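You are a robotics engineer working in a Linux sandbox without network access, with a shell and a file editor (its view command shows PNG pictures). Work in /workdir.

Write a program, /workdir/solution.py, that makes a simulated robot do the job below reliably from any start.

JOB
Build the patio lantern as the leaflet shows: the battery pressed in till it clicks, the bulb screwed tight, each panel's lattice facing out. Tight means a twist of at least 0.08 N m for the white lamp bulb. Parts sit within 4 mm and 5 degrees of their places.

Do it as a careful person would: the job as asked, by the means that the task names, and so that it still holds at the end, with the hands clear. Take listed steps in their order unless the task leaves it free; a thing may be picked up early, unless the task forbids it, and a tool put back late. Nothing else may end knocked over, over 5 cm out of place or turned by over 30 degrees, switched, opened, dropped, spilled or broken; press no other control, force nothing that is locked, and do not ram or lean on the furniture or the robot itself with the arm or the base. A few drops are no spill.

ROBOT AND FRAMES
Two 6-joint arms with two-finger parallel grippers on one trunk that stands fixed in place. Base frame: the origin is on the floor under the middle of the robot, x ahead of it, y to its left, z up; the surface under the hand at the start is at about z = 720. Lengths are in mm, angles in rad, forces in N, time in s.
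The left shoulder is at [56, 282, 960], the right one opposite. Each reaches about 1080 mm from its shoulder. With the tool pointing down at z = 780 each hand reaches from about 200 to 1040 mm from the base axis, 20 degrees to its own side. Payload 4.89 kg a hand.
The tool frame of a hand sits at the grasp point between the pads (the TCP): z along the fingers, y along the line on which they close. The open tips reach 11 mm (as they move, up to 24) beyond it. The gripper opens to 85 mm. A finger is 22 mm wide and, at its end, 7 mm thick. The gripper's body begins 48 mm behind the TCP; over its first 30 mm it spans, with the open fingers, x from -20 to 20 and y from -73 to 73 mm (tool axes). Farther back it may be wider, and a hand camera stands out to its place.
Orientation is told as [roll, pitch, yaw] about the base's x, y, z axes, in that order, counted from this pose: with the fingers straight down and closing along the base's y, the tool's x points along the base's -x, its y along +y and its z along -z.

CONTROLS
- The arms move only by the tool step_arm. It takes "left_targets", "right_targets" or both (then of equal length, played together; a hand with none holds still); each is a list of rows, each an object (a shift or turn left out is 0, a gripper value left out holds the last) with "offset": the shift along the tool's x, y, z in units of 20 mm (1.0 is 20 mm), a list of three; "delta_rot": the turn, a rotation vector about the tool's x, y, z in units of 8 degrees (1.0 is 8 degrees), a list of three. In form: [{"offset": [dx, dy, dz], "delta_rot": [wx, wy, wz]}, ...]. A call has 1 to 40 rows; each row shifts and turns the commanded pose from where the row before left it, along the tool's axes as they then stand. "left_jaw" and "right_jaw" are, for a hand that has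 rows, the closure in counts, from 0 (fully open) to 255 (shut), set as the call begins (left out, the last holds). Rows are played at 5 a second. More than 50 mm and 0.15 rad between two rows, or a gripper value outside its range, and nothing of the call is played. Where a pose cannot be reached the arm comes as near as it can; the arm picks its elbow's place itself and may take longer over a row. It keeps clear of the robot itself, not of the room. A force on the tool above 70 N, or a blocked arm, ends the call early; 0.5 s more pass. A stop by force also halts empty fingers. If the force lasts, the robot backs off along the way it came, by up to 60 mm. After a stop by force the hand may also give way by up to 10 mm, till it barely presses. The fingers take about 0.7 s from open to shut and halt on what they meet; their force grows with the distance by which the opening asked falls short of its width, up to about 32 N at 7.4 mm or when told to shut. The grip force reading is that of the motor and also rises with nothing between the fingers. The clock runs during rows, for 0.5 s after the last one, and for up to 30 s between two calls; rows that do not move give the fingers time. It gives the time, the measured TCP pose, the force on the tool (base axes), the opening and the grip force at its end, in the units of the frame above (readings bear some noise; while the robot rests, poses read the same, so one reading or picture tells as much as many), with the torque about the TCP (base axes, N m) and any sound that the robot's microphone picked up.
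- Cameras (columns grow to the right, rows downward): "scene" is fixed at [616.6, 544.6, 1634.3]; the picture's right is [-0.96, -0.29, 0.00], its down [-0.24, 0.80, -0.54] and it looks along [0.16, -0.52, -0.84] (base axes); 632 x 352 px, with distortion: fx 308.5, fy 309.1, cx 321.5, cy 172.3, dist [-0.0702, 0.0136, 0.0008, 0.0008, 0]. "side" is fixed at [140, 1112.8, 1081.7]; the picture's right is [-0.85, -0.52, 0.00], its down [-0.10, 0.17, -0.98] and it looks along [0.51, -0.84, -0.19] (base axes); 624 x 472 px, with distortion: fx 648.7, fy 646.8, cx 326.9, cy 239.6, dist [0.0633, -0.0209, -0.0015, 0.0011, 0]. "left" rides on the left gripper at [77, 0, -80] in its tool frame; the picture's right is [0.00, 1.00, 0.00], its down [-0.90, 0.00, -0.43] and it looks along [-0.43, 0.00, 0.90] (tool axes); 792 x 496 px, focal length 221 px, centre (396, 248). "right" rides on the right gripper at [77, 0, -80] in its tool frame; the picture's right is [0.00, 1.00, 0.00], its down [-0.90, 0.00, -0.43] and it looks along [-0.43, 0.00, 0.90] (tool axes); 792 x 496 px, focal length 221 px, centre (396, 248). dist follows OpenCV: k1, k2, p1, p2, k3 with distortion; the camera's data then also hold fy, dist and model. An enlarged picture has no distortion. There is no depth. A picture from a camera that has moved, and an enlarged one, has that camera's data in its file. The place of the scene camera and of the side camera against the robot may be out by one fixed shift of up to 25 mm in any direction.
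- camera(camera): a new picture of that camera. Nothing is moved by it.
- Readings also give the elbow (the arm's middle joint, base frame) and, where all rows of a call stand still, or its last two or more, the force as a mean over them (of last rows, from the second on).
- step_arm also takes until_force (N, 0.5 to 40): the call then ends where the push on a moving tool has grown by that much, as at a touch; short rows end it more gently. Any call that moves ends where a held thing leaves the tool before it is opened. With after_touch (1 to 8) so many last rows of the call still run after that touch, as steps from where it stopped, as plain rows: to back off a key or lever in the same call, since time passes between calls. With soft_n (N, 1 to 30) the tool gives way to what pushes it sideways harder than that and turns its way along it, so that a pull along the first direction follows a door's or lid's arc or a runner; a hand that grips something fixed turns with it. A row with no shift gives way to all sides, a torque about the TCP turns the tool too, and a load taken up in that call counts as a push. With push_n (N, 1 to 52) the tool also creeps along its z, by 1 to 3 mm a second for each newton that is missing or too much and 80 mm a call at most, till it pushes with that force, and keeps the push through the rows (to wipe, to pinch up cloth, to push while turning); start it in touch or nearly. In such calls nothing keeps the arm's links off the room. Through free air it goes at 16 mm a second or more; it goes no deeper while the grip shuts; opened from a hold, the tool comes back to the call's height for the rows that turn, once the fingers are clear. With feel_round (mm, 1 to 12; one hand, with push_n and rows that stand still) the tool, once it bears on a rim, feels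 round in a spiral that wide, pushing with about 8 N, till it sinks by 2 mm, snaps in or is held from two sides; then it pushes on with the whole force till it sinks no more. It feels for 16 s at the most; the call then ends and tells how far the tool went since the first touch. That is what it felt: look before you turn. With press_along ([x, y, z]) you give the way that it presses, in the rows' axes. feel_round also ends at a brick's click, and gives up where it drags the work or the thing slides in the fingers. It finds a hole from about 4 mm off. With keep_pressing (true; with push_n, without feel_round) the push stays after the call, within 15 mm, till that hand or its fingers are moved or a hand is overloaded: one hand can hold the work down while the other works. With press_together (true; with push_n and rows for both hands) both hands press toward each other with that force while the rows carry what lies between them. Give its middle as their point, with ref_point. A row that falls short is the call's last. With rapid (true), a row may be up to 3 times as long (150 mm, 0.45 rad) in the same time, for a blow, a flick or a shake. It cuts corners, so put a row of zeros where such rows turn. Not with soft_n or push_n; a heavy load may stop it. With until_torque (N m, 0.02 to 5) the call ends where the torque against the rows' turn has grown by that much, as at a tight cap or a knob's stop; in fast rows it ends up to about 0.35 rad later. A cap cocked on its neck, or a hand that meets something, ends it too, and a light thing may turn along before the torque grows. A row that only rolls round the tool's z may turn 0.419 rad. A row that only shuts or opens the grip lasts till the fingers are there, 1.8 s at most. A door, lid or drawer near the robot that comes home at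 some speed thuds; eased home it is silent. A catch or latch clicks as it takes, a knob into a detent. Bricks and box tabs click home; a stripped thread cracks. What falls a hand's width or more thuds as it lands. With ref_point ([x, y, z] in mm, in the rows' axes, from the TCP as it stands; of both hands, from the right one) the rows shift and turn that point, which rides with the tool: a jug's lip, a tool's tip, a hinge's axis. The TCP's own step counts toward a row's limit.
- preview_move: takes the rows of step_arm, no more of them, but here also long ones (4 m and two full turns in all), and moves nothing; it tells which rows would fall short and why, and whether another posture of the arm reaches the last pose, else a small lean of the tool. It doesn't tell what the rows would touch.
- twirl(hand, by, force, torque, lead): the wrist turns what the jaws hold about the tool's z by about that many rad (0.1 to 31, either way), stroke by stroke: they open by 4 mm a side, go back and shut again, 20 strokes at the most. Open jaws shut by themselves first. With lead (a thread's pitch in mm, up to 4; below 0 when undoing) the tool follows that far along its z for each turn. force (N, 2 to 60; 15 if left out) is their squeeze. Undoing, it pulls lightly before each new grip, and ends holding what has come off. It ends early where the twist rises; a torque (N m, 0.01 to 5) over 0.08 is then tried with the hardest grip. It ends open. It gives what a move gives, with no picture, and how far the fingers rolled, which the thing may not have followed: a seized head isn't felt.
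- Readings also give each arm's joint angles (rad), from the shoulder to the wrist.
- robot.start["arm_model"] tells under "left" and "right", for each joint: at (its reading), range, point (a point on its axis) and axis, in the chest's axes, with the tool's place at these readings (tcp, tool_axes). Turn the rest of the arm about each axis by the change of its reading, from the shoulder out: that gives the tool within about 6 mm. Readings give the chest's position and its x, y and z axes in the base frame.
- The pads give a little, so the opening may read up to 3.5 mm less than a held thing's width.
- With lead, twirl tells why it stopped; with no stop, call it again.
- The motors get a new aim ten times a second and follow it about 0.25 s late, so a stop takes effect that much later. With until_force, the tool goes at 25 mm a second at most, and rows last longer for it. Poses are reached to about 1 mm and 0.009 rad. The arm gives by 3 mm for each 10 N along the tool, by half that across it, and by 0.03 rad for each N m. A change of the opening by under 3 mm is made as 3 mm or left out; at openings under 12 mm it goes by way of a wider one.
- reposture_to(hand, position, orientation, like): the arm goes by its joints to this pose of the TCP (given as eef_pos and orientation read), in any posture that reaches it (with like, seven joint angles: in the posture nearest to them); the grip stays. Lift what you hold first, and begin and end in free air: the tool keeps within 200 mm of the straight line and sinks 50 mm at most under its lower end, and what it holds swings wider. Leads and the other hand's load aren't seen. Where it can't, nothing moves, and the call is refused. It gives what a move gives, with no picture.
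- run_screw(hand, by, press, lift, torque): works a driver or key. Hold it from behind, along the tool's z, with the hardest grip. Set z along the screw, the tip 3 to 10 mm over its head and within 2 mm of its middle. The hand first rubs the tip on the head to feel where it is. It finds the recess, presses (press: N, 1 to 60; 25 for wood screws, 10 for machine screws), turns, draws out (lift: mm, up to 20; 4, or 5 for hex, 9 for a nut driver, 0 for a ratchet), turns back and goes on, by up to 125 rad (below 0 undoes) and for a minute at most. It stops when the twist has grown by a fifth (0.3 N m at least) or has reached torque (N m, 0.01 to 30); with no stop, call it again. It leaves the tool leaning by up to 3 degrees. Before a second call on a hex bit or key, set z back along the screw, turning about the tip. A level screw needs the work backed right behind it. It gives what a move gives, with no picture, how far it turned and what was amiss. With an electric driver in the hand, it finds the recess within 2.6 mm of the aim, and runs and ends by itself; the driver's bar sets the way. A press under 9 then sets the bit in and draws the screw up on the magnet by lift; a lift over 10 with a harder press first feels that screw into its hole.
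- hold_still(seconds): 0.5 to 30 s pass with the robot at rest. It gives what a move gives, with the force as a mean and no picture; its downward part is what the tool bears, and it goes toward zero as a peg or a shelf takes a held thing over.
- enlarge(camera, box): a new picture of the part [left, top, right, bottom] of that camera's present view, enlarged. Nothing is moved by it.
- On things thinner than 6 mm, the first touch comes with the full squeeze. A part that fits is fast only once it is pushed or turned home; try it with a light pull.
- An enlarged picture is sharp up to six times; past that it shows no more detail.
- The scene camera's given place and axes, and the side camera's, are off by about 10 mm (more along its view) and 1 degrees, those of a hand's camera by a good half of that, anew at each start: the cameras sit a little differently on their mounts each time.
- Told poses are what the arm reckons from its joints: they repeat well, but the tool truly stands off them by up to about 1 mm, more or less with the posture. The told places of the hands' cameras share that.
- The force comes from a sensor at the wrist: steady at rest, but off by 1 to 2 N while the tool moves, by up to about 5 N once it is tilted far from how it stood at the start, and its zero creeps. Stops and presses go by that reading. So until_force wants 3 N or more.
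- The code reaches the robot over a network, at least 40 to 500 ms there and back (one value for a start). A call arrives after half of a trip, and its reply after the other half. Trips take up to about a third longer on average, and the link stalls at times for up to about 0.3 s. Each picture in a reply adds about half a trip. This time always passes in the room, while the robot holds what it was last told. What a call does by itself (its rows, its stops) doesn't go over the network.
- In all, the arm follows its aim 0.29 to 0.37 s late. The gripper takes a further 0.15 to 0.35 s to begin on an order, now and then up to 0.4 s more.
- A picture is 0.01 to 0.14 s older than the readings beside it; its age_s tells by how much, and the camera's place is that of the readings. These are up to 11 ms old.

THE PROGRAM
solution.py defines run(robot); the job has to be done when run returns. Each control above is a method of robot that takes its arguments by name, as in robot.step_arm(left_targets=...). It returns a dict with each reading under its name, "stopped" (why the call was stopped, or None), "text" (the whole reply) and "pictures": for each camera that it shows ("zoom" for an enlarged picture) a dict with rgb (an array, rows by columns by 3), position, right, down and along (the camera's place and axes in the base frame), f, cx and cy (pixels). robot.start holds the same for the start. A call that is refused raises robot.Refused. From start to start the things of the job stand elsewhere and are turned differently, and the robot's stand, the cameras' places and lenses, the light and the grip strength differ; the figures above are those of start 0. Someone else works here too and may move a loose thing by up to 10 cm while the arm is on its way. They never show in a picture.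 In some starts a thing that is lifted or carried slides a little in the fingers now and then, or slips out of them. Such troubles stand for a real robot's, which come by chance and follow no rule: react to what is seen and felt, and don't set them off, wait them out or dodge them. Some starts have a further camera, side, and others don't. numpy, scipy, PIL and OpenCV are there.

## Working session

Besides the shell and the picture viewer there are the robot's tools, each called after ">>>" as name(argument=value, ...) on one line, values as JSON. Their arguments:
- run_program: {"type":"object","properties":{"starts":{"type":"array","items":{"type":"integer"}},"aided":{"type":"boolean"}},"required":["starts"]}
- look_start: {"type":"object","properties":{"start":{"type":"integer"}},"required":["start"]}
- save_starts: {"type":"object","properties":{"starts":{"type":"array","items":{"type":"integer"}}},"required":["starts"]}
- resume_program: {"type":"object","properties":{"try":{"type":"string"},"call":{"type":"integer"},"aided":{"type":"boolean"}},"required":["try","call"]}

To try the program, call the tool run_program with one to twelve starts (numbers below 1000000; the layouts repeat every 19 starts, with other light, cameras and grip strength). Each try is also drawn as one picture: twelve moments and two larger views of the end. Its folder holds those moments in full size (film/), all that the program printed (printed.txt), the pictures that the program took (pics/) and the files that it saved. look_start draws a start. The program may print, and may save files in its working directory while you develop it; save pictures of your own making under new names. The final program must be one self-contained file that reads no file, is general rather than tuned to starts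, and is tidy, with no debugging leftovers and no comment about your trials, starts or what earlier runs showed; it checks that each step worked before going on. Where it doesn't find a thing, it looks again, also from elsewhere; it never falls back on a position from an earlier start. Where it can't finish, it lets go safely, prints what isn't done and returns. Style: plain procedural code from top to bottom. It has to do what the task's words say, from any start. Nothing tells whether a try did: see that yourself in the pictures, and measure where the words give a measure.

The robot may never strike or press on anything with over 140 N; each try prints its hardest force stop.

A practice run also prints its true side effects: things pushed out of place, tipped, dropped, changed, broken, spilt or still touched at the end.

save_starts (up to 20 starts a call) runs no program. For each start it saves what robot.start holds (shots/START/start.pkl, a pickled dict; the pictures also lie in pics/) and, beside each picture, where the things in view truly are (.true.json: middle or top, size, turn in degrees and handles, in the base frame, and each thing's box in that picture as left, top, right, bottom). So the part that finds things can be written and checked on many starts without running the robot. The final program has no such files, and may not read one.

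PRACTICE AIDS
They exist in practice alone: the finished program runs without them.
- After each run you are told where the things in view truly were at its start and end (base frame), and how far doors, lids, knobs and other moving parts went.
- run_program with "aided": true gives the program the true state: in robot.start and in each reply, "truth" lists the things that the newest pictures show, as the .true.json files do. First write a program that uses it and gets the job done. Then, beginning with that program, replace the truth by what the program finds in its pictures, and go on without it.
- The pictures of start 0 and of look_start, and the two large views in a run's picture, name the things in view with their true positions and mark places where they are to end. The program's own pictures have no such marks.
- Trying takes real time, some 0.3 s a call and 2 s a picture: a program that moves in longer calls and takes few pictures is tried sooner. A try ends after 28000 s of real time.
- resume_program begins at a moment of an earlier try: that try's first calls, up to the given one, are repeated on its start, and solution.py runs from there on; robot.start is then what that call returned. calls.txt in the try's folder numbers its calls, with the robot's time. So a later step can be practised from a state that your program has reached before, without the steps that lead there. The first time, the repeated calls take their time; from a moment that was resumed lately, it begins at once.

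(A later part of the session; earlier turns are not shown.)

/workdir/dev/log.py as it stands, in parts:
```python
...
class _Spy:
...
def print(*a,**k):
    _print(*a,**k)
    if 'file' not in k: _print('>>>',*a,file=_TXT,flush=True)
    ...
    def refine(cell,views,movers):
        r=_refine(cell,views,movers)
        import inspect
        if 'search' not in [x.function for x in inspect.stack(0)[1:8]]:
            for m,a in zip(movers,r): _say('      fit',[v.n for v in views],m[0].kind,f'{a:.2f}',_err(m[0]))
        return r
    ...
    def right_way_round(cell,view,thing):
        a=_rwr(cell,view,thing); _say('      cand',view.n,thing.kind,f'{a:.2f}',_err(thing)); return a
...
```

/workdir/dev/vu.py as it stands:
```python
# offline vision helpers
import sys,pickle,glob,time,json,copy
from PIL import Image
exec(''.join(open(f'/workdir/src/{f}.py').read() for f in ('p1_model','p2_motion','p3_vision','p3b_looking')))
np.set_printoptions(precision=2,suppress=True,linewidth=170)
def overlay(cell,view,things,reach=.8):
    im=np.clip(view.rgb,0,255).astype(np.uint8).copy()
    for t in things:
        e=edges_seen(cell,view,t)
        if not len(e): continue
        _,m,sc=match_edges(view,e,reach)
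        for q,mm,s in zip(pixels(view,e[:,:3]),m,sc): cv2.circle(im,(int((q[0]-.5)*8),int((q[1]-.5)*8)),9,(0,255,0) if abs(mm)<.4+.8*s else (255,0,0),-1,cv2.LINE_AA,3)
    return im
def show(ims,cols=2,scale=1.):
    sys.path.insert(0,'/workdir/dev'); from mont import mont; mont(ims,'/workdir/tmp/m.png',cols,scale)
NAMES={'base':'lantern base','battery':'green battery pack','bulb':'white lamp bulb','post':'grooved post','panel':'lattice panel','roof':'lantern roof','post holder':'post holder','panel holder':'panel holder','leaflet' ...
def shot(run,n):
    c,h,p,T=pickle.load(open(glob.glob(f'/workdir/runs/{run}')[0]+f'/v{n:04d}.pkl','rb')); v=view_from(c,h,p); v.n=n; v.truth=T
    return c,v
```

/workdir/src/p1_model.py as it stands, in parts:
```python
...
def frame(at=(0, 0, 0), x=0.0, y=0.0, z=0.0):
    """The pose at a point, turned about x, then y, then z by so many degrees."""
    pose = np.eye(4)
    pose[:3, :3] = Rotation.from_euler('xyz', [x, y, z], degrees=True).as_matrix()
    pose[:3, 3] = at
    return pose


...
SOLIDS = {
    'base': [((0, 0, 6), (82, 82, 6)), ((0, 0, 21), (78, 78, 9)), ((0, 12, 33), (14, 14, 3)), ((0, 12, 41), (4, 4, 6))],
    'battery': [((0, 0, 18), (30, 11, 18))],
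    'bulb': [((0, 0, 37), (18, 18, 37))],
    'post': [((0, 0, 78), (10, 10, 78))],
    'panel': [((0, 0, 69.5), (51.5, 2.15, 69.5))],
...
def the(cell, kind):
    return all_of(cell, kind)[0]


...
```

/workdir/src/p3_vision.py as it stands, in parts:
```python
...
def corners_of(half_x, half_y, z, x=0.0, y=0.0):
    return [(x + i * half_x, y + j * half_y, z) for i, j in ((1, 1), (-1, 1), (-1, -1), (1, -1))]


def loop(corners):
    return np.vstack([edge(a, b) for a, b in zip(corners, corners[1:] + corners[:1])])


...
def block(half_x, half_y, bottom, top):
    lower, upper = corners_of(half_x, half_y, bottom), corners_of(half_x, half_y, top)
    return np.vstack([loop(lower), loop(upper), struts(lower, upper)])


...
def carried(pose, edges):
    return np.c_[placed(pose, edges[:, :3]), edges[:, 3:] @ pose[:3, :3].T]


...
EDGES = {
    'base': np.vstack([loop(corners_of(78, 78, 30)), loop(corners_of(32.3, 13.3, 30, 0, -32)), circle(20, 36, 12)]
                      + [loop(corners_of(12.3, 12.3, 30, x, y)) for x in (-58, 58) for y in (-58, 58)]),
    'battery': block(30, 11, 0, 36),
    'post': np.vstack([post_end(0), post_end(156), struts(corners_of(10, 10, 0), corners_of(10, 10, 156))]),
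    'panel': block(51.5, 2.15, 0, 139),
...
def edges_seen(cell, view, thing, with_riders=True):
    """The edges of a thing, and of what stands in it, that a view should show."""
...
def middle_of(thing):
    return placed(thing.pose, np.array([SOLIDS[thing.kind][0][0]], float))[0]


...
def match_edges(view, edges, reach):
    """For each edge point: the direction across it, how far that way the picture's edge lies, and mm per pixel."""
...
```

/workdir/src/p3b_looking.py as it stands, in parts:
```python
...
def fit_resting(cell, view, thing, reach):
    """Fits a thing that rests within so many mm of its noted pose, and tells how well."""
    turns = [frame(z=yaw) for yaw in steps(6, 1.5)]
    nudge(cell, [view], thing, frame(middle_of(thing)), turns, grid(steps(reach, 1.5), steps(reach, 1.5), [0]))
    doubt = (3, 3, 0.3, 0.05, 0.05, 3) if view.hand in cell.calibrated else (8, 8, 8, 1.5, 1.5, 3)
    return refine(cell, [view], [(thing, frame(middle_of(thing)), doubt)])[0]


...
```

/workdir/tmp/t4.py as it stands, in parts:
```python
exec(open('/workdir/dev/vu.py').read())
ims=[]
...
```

View /workdir/tmp/m.png

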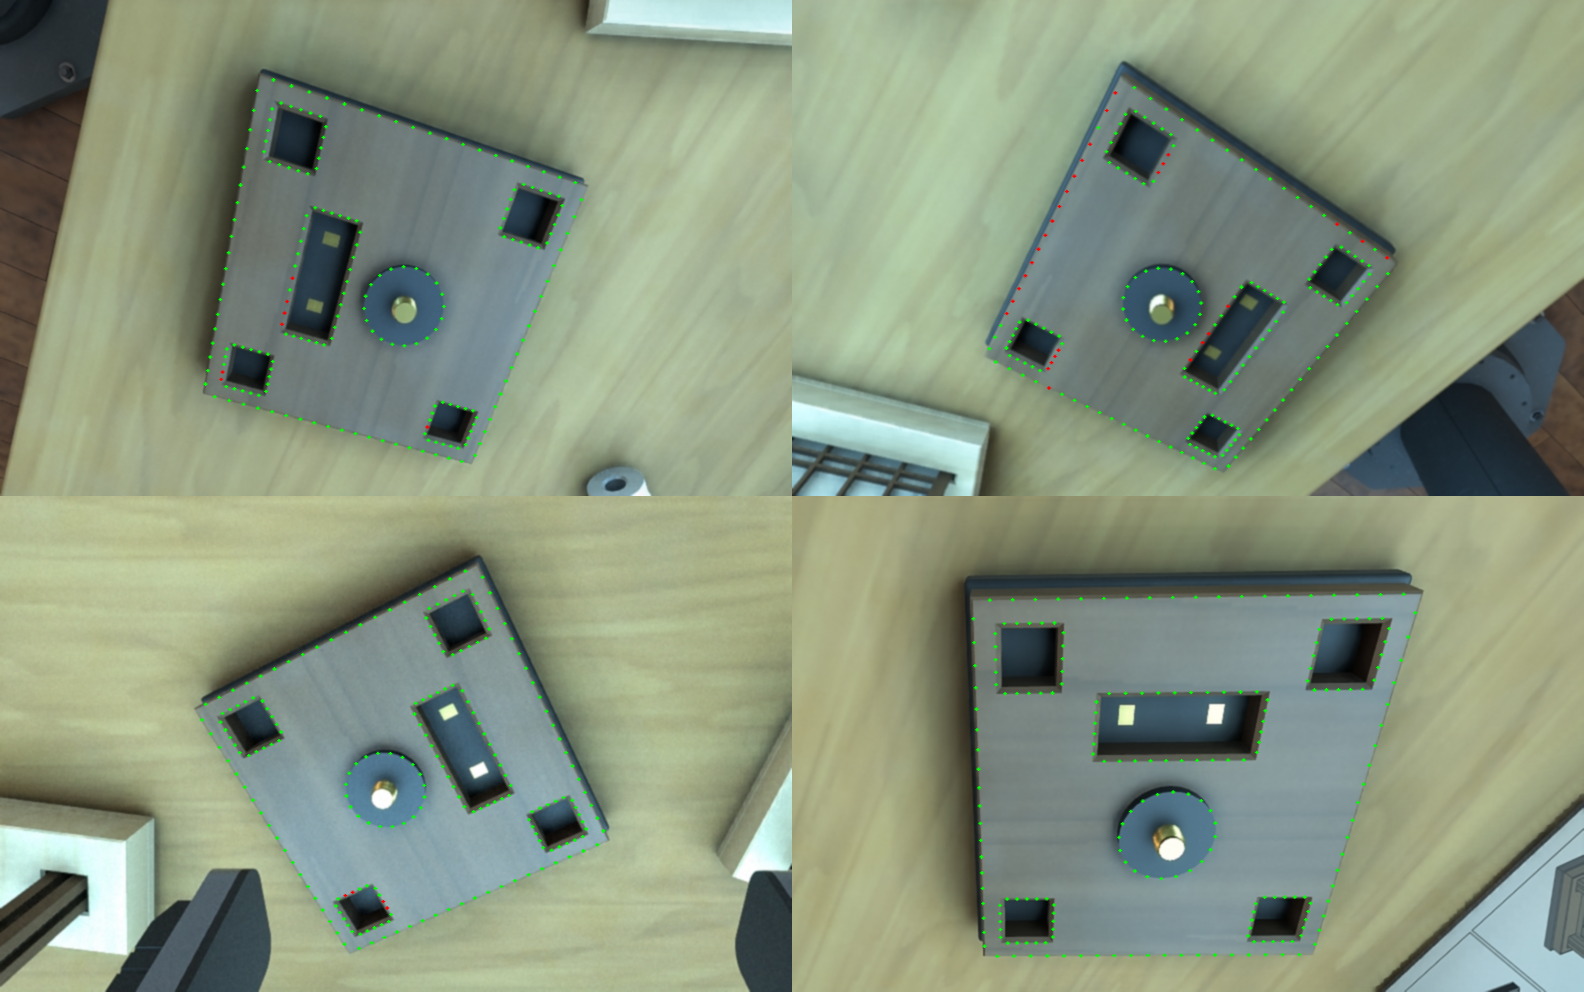

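```bash
cd /workdir && grep -E "cand (4[6-9]|5[0-9]|6)|search" runs/013_start5/trace.txt | cut -c1-120 | tail -42 | grep -v "cand 5[89]"; grep -E "search" runs/013_start0/trace.txt | cut -c1-120
cat > tmp/t5.py <<'E'
exec(open('/workdir/dev/vu.py').read())
ims=[]
for a in sys.argv[2:]:
    run,n,k=a.split(':'); k=k.replace('_',' ')
    c,v=shot(run,int(n)); b=the(c,k); print(k,right_way_round(c,v,b)); ims.append(overlay(c,v,[b]))
show(ims,int(sys.argv[1]),1 if sys.argv[1]=='2' else .75)
E
python3 tmp/t5.py 2 013_start5:46:leaflet 013_start5:47:leaflet 013_start5:48:panel_holder 013_start5:49:post_holder 013_start5:50:roof 013_start5:51:battery
```

```text
8 search/close_up/picture_of enlarge {'camera': 'left', 'box': [207, 121, 361, 217]}
26 search/close_up/picture_of enlarge {'camera': 'right', 'box': [372, 125, 521, 218]}
46 search/close_up/picture_of enlarge {'camera': 'right', 'box': [331, 266, 527, 389]}
      cand 46 leaflet 0.56 d=[ 3.1 -3.4  0. ] yaw=0.1 tilt=35.0/0
47 search/close_up/picture_of enlarge {'camera': 'left', 'box': [291, 308, 472, 422]}
      cand 47 leaflet 0.38 d=[215.4 253.8   0. ] yaw=-0.1 tilt=35.0/0
48 search/close_up/picture_of enlarge {'camera': 'left', 'box': [307, 140, 492, 256]}
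      cand 48 panel holder 0.95 d=[ 2.3 -2.3 -0.1] yaw=-0.1 tilt=0.0/0
49 search/close_up/picture_of enlarge {'camera': 'left', 'box': [127, 219, 268, 307]}
      cand 49 post holder 0.98 d=[ 1.7 -1.5  0. ] yaw=0.1 tilt=0.0/0
50 search/close_up/picture_of enlarge {'camera': 'right', 'box': [225, 142, 364, 229]}
      cand 50 roof 0.74 d=[ 1.5 -0.1 -0. ] yaw=-0.1 tilt=0.0/0
51 search/close_up/picture_of enlarge {'camera': 'right', 'box': [452, 216, 584, 298]}
      cand 51 battery 0.70 d=[-0.7  1.5  0. ] yaw=0.7 tilt=90.0/90
52 search/close_up/picture_of enlarge {'camera': 'right', 'box': [351, 206, 483, 289]}
      cand 52 bulb 0.92 d=[-0.4  0.5  0. ] yaw=1.9 tilt=90.0/90
60 search/close_up/picture_of enlarge {'camera': 'right', 'box': [331, 266, 527, 389]}
      cand 60 leaflet 0.51 d=[ 3.  -2.6  0. ] yaw=0.1 tilt=35.0/0
61 search/close_up/picture_of enlarge {'camera': 'left', 'box': [183, 260, 390, 389]}
      cand 61 leaflet 0.62 d=[ 3.  -3.4  0. ] yaw=-0.9 tilt=35.0/0
8 search/close_up/picture_of enlarge {'camera': 'left', 'box': [276, 188, 408, 270]}
25 search/close_up/picture_of enlarge {'camera': 'right', 'box': [413, 189, 545, 271]}
45 search/close_up/picture_of enlarge {'camera': 'left', 'box': [242, 272, 440, 396]}
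46 search/close_up/picture_of enlarge {'camera': 'left', 'box': [373, 205, 529, 303]}
47 search/close_up/picture_of enlarge {'camera': 'left', 'box': [167, 218, 305, 304]}
48 search/close_up/picture_of enlarge {'camera': 'left', 'box': [125, 126, 269, 215]}
49 search/close_up/picture_of enlarge {'camera': 'right', 'box': [581, 119, 713, 202]}
50 search/close_up/picture_of enlarge {'camera': 'left', 'box': [265, 106, 397, 189]}
leaflet 0.5575221238938053
leaflet 0.37857142857142856
panel holder 0.9545454545454546
post holder 0.98005698005698
roof 0.744
battery 0.696969696969697
```

View /workdir/tmp/m.png

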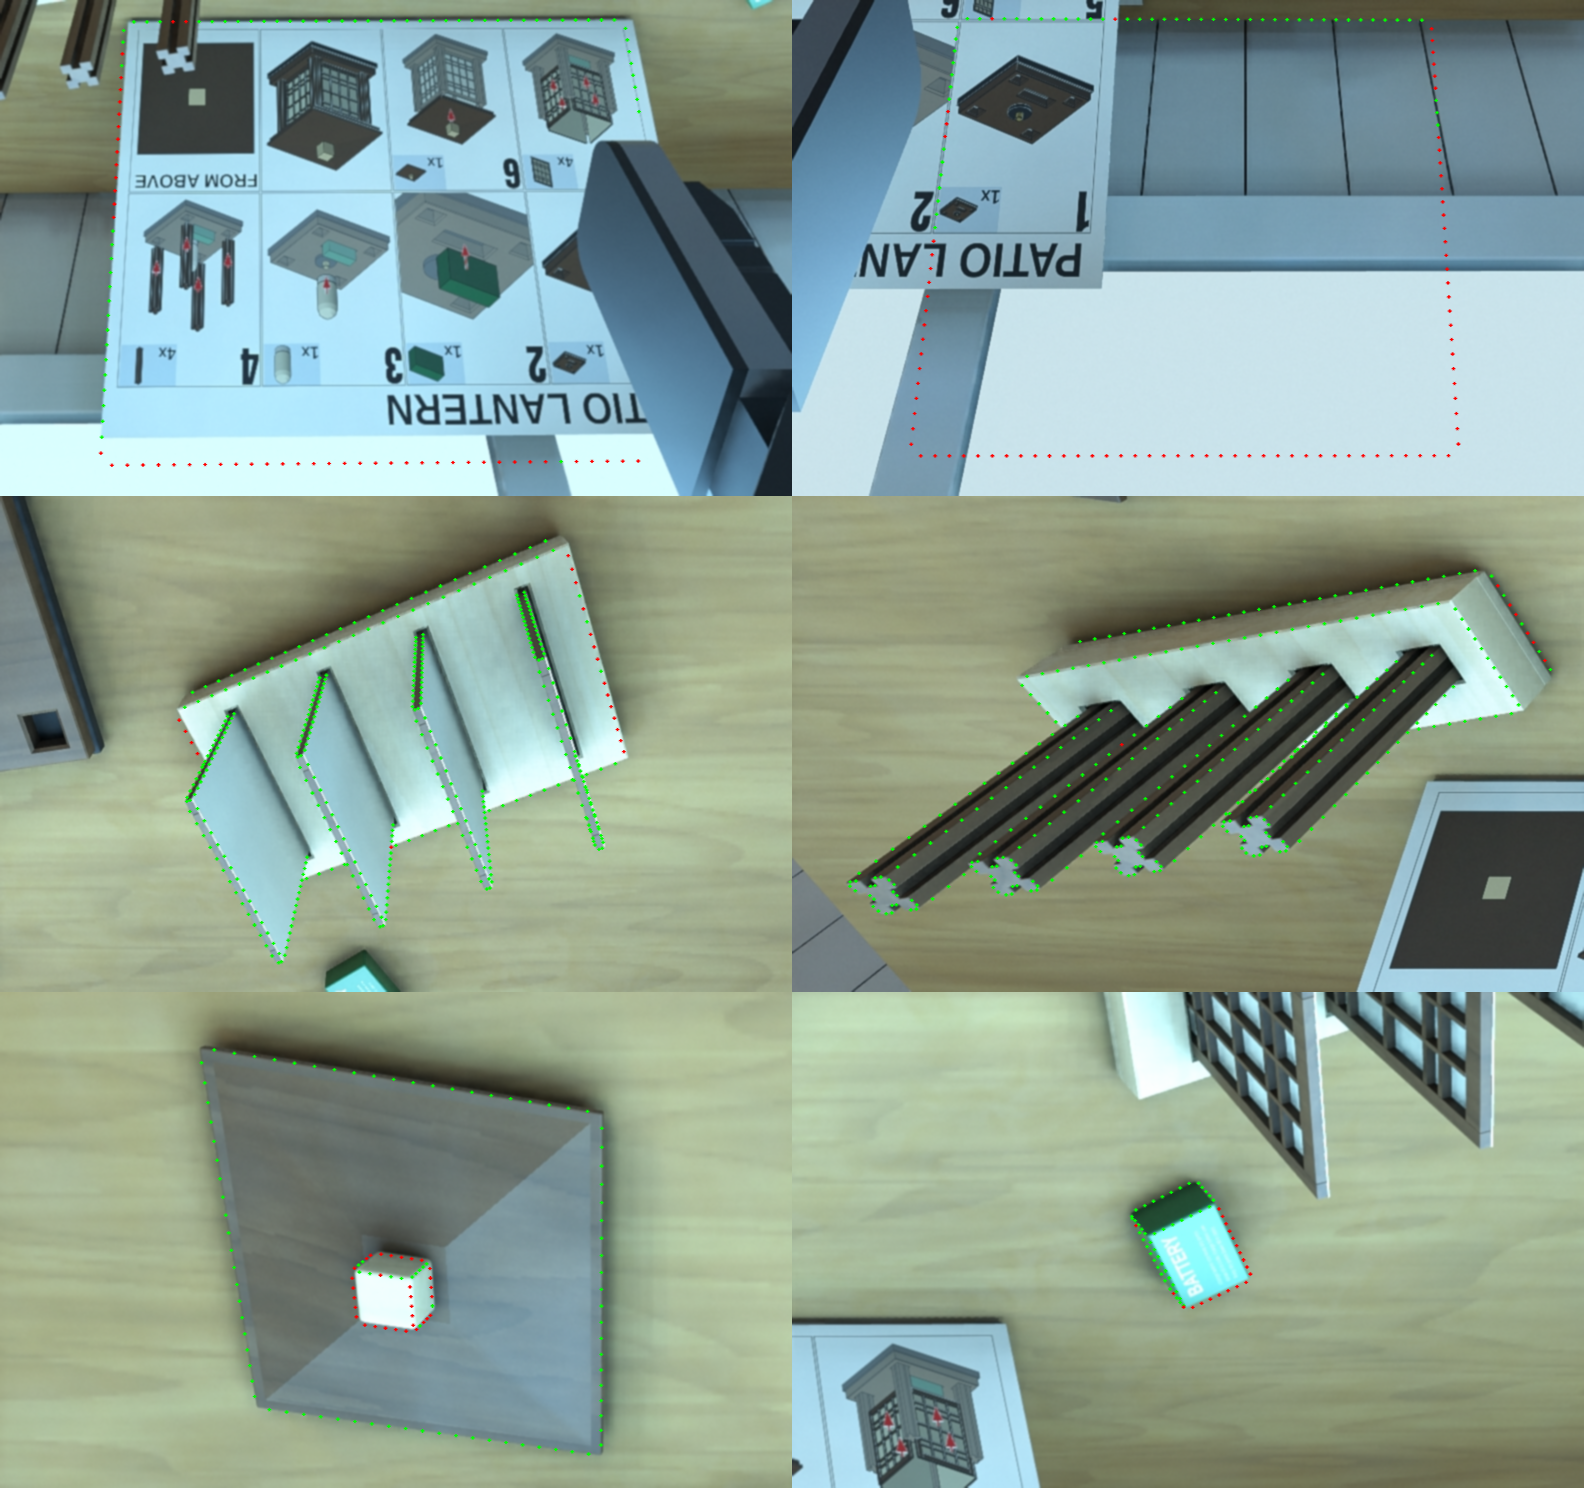

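```bash
cd /workdir && cat >> dev/vu.py <<'E'
def soft(c,views,t):
    tot=n=0
    for v in views:
        e=edges_seen(c,v,t)
        if len(e):
            _,m,s=match_edges(v,e,1.2); tot+=np.nansum(np.exp(-.5*(m/(.15+.4*s))**2)); n+=len(e)
    return tot/max(n,1)
def tune(data,setm,p,step,fit,rounds=3):
    def f(p):
        setm(p); r=[]
        for c,vs,t in data:
            keep=[x.pose for x in c.things]; fit(c,vs,t); r.append(soft(c,vs,t))
            for x,P in zip(c.things,keep): x.pose=P
        return np.mean(r)
    best=f(p); print('start',best)
    for r in range(rounds):
        for k in step:
            for d in (1,-1):
                while True:
                    q=dict(p); q[k]+=d*step[k]/2**r; v=f(q)
                    if v>best+1e-4: best,p=v,q
                    else: break
        print(round(best,3),p)
    setm(p); return p
E
cat > tmp/t6.py <<'E'
exec(open('/workdir/dev/vu.py').read())
def D(kind,L):
    out=[]
    for run,n in L:
        c,v=shot(run,n); t=the(c,kind); right_way_round(c,v,t); out.append((c,[v],t))
    return out
fit=lambda c,vs,t: refine(c,vs,[(t,frame(middle_of(t)),(3,3,.7,.1,.1,3))])
ims=[]
d=D('roof',[('013_start5',50),('013_start0',48)])
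def m(p): EDGES['roof']=np.vstack([loop(corners_of(p['h'],p['h'],p['z'])),block(p['k'],p['k'],p['k0'],p['k1'])]); SOLIDS['roof']=[((0,0,5),(76,76,5)),((0,0,p['z']-2),(p['h'],p['h'],2)),((0,0,(p['k0']+p['k1'])/2),(p['k'],p['k'],(p['k1']-p['k0'])/2))]
tune(d,m,dict(h=83,z=14,k=12,k0=32,k1=56),dict(z=1,k=.5,k0=1,h=.5),fit)
for c,vs,t in d: fit(c,vs,t); ims.append(overlay(c,vs[0],[t]))
d=D('battery',[('013_start5',51),('013_start0',49)])
def m(p): EDGES['battery']=block(p['a'],p['b'],18-p['c'],18+p['c']); SOLIDS['battery']=[((0,0,18),(p['a'],p['b'],p['c']))]
tune(d,m,dict(a=30,b=11,c=18),dict(a=.4,b=.4,c=.4),fit)
for c,vs,t in d: fit(c,vs,t); ims.append(overlay(c,vs[0],[t]))
d=D('leaflet',[('013_start5',46),('013_start5',61),('013_start0',45)])
SOLIDS['leaflet']=[((0,0,0),(0,0,0))]
def m(p): EDGES['leaflet']=carried(frame(y=p['a']-35),loop([(0,p['w'],0),(0,-p['w'],0),(0,-p['w'],p['l']),(0,p['w'],p['l'])]))
for a in (25,27,30,35):
  tune(d,m,dict(a=a,w=210,l=297),dict(a=1,l=2,w=1),lambda c,vs,t:fit_resting(c,vs[0],t,6),2)
tune(d,m,dict(a=27,w=210,l=297),dict(a=1),lambda c,vs,t:fit_resting(c,vs[0],t,6),2)
for c,vs,t in d[::2]: fit_resting(c,vs[0],t,6); ims.append(overlay(c,vs[0],[t]))
show(ims)
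E
python3 tmp/t6.py
```

```text
start 0.6286283629262459
0.764 {'h': 82.5, 'z': 16.0, 'k': 11.5, 'k0': 31.0, 'k1': 56}
0.794 {'h': 82.5, 'z': 17.0, 'k': 11.5, 'k0': 31.0, 'k1': 56}
0.801 {'h': 82.625, 'z': 17.0, 'k': 11.625, 'k0': 31.25, 'k1': 56}
start 0.5380167829838505
0.715 {'a': 30, 'b': 10.2, 'c': 17.6}
0.745 {'a': 29.8, 'b': 10.399999999999999, 'c': 17.6}
0.749 {'a': 29.7, 'b': 10.399999999999999, 'c': 17.6}
start 0.4367575989123568
0.662 {'a': 29.0, 'w': 210, 'l': 297}
0.725 {'a': 29.0, 'w': 210.5, 'l': 298.0}
start 0.5434964633724418
0.662 {'a': 29.0, 'w': 210, 'l': 297}
0.725 {'a': 29.0, 'w': 210.5, 'l': 298.0}
start 0.5412380261482996
0.718 {'a': 32.0, 'w': 208.0, 'l': 297}
0.748 {'a': 31.5, 'w': 208.5, 'l': 297}
start 0.4910103859681674
0.529 {'a': 36.0, 'w': 210, 'l': 299.0}
0.543 {'a': 35.5, 'w': 209.5, 'l': 299.0}
start 0.5434964633724418
0.662 {'a': 29.0, 'w': 210, 'l': 297}
0.662 {'a': 29.0, 'w': 210, 'l': 297}
```

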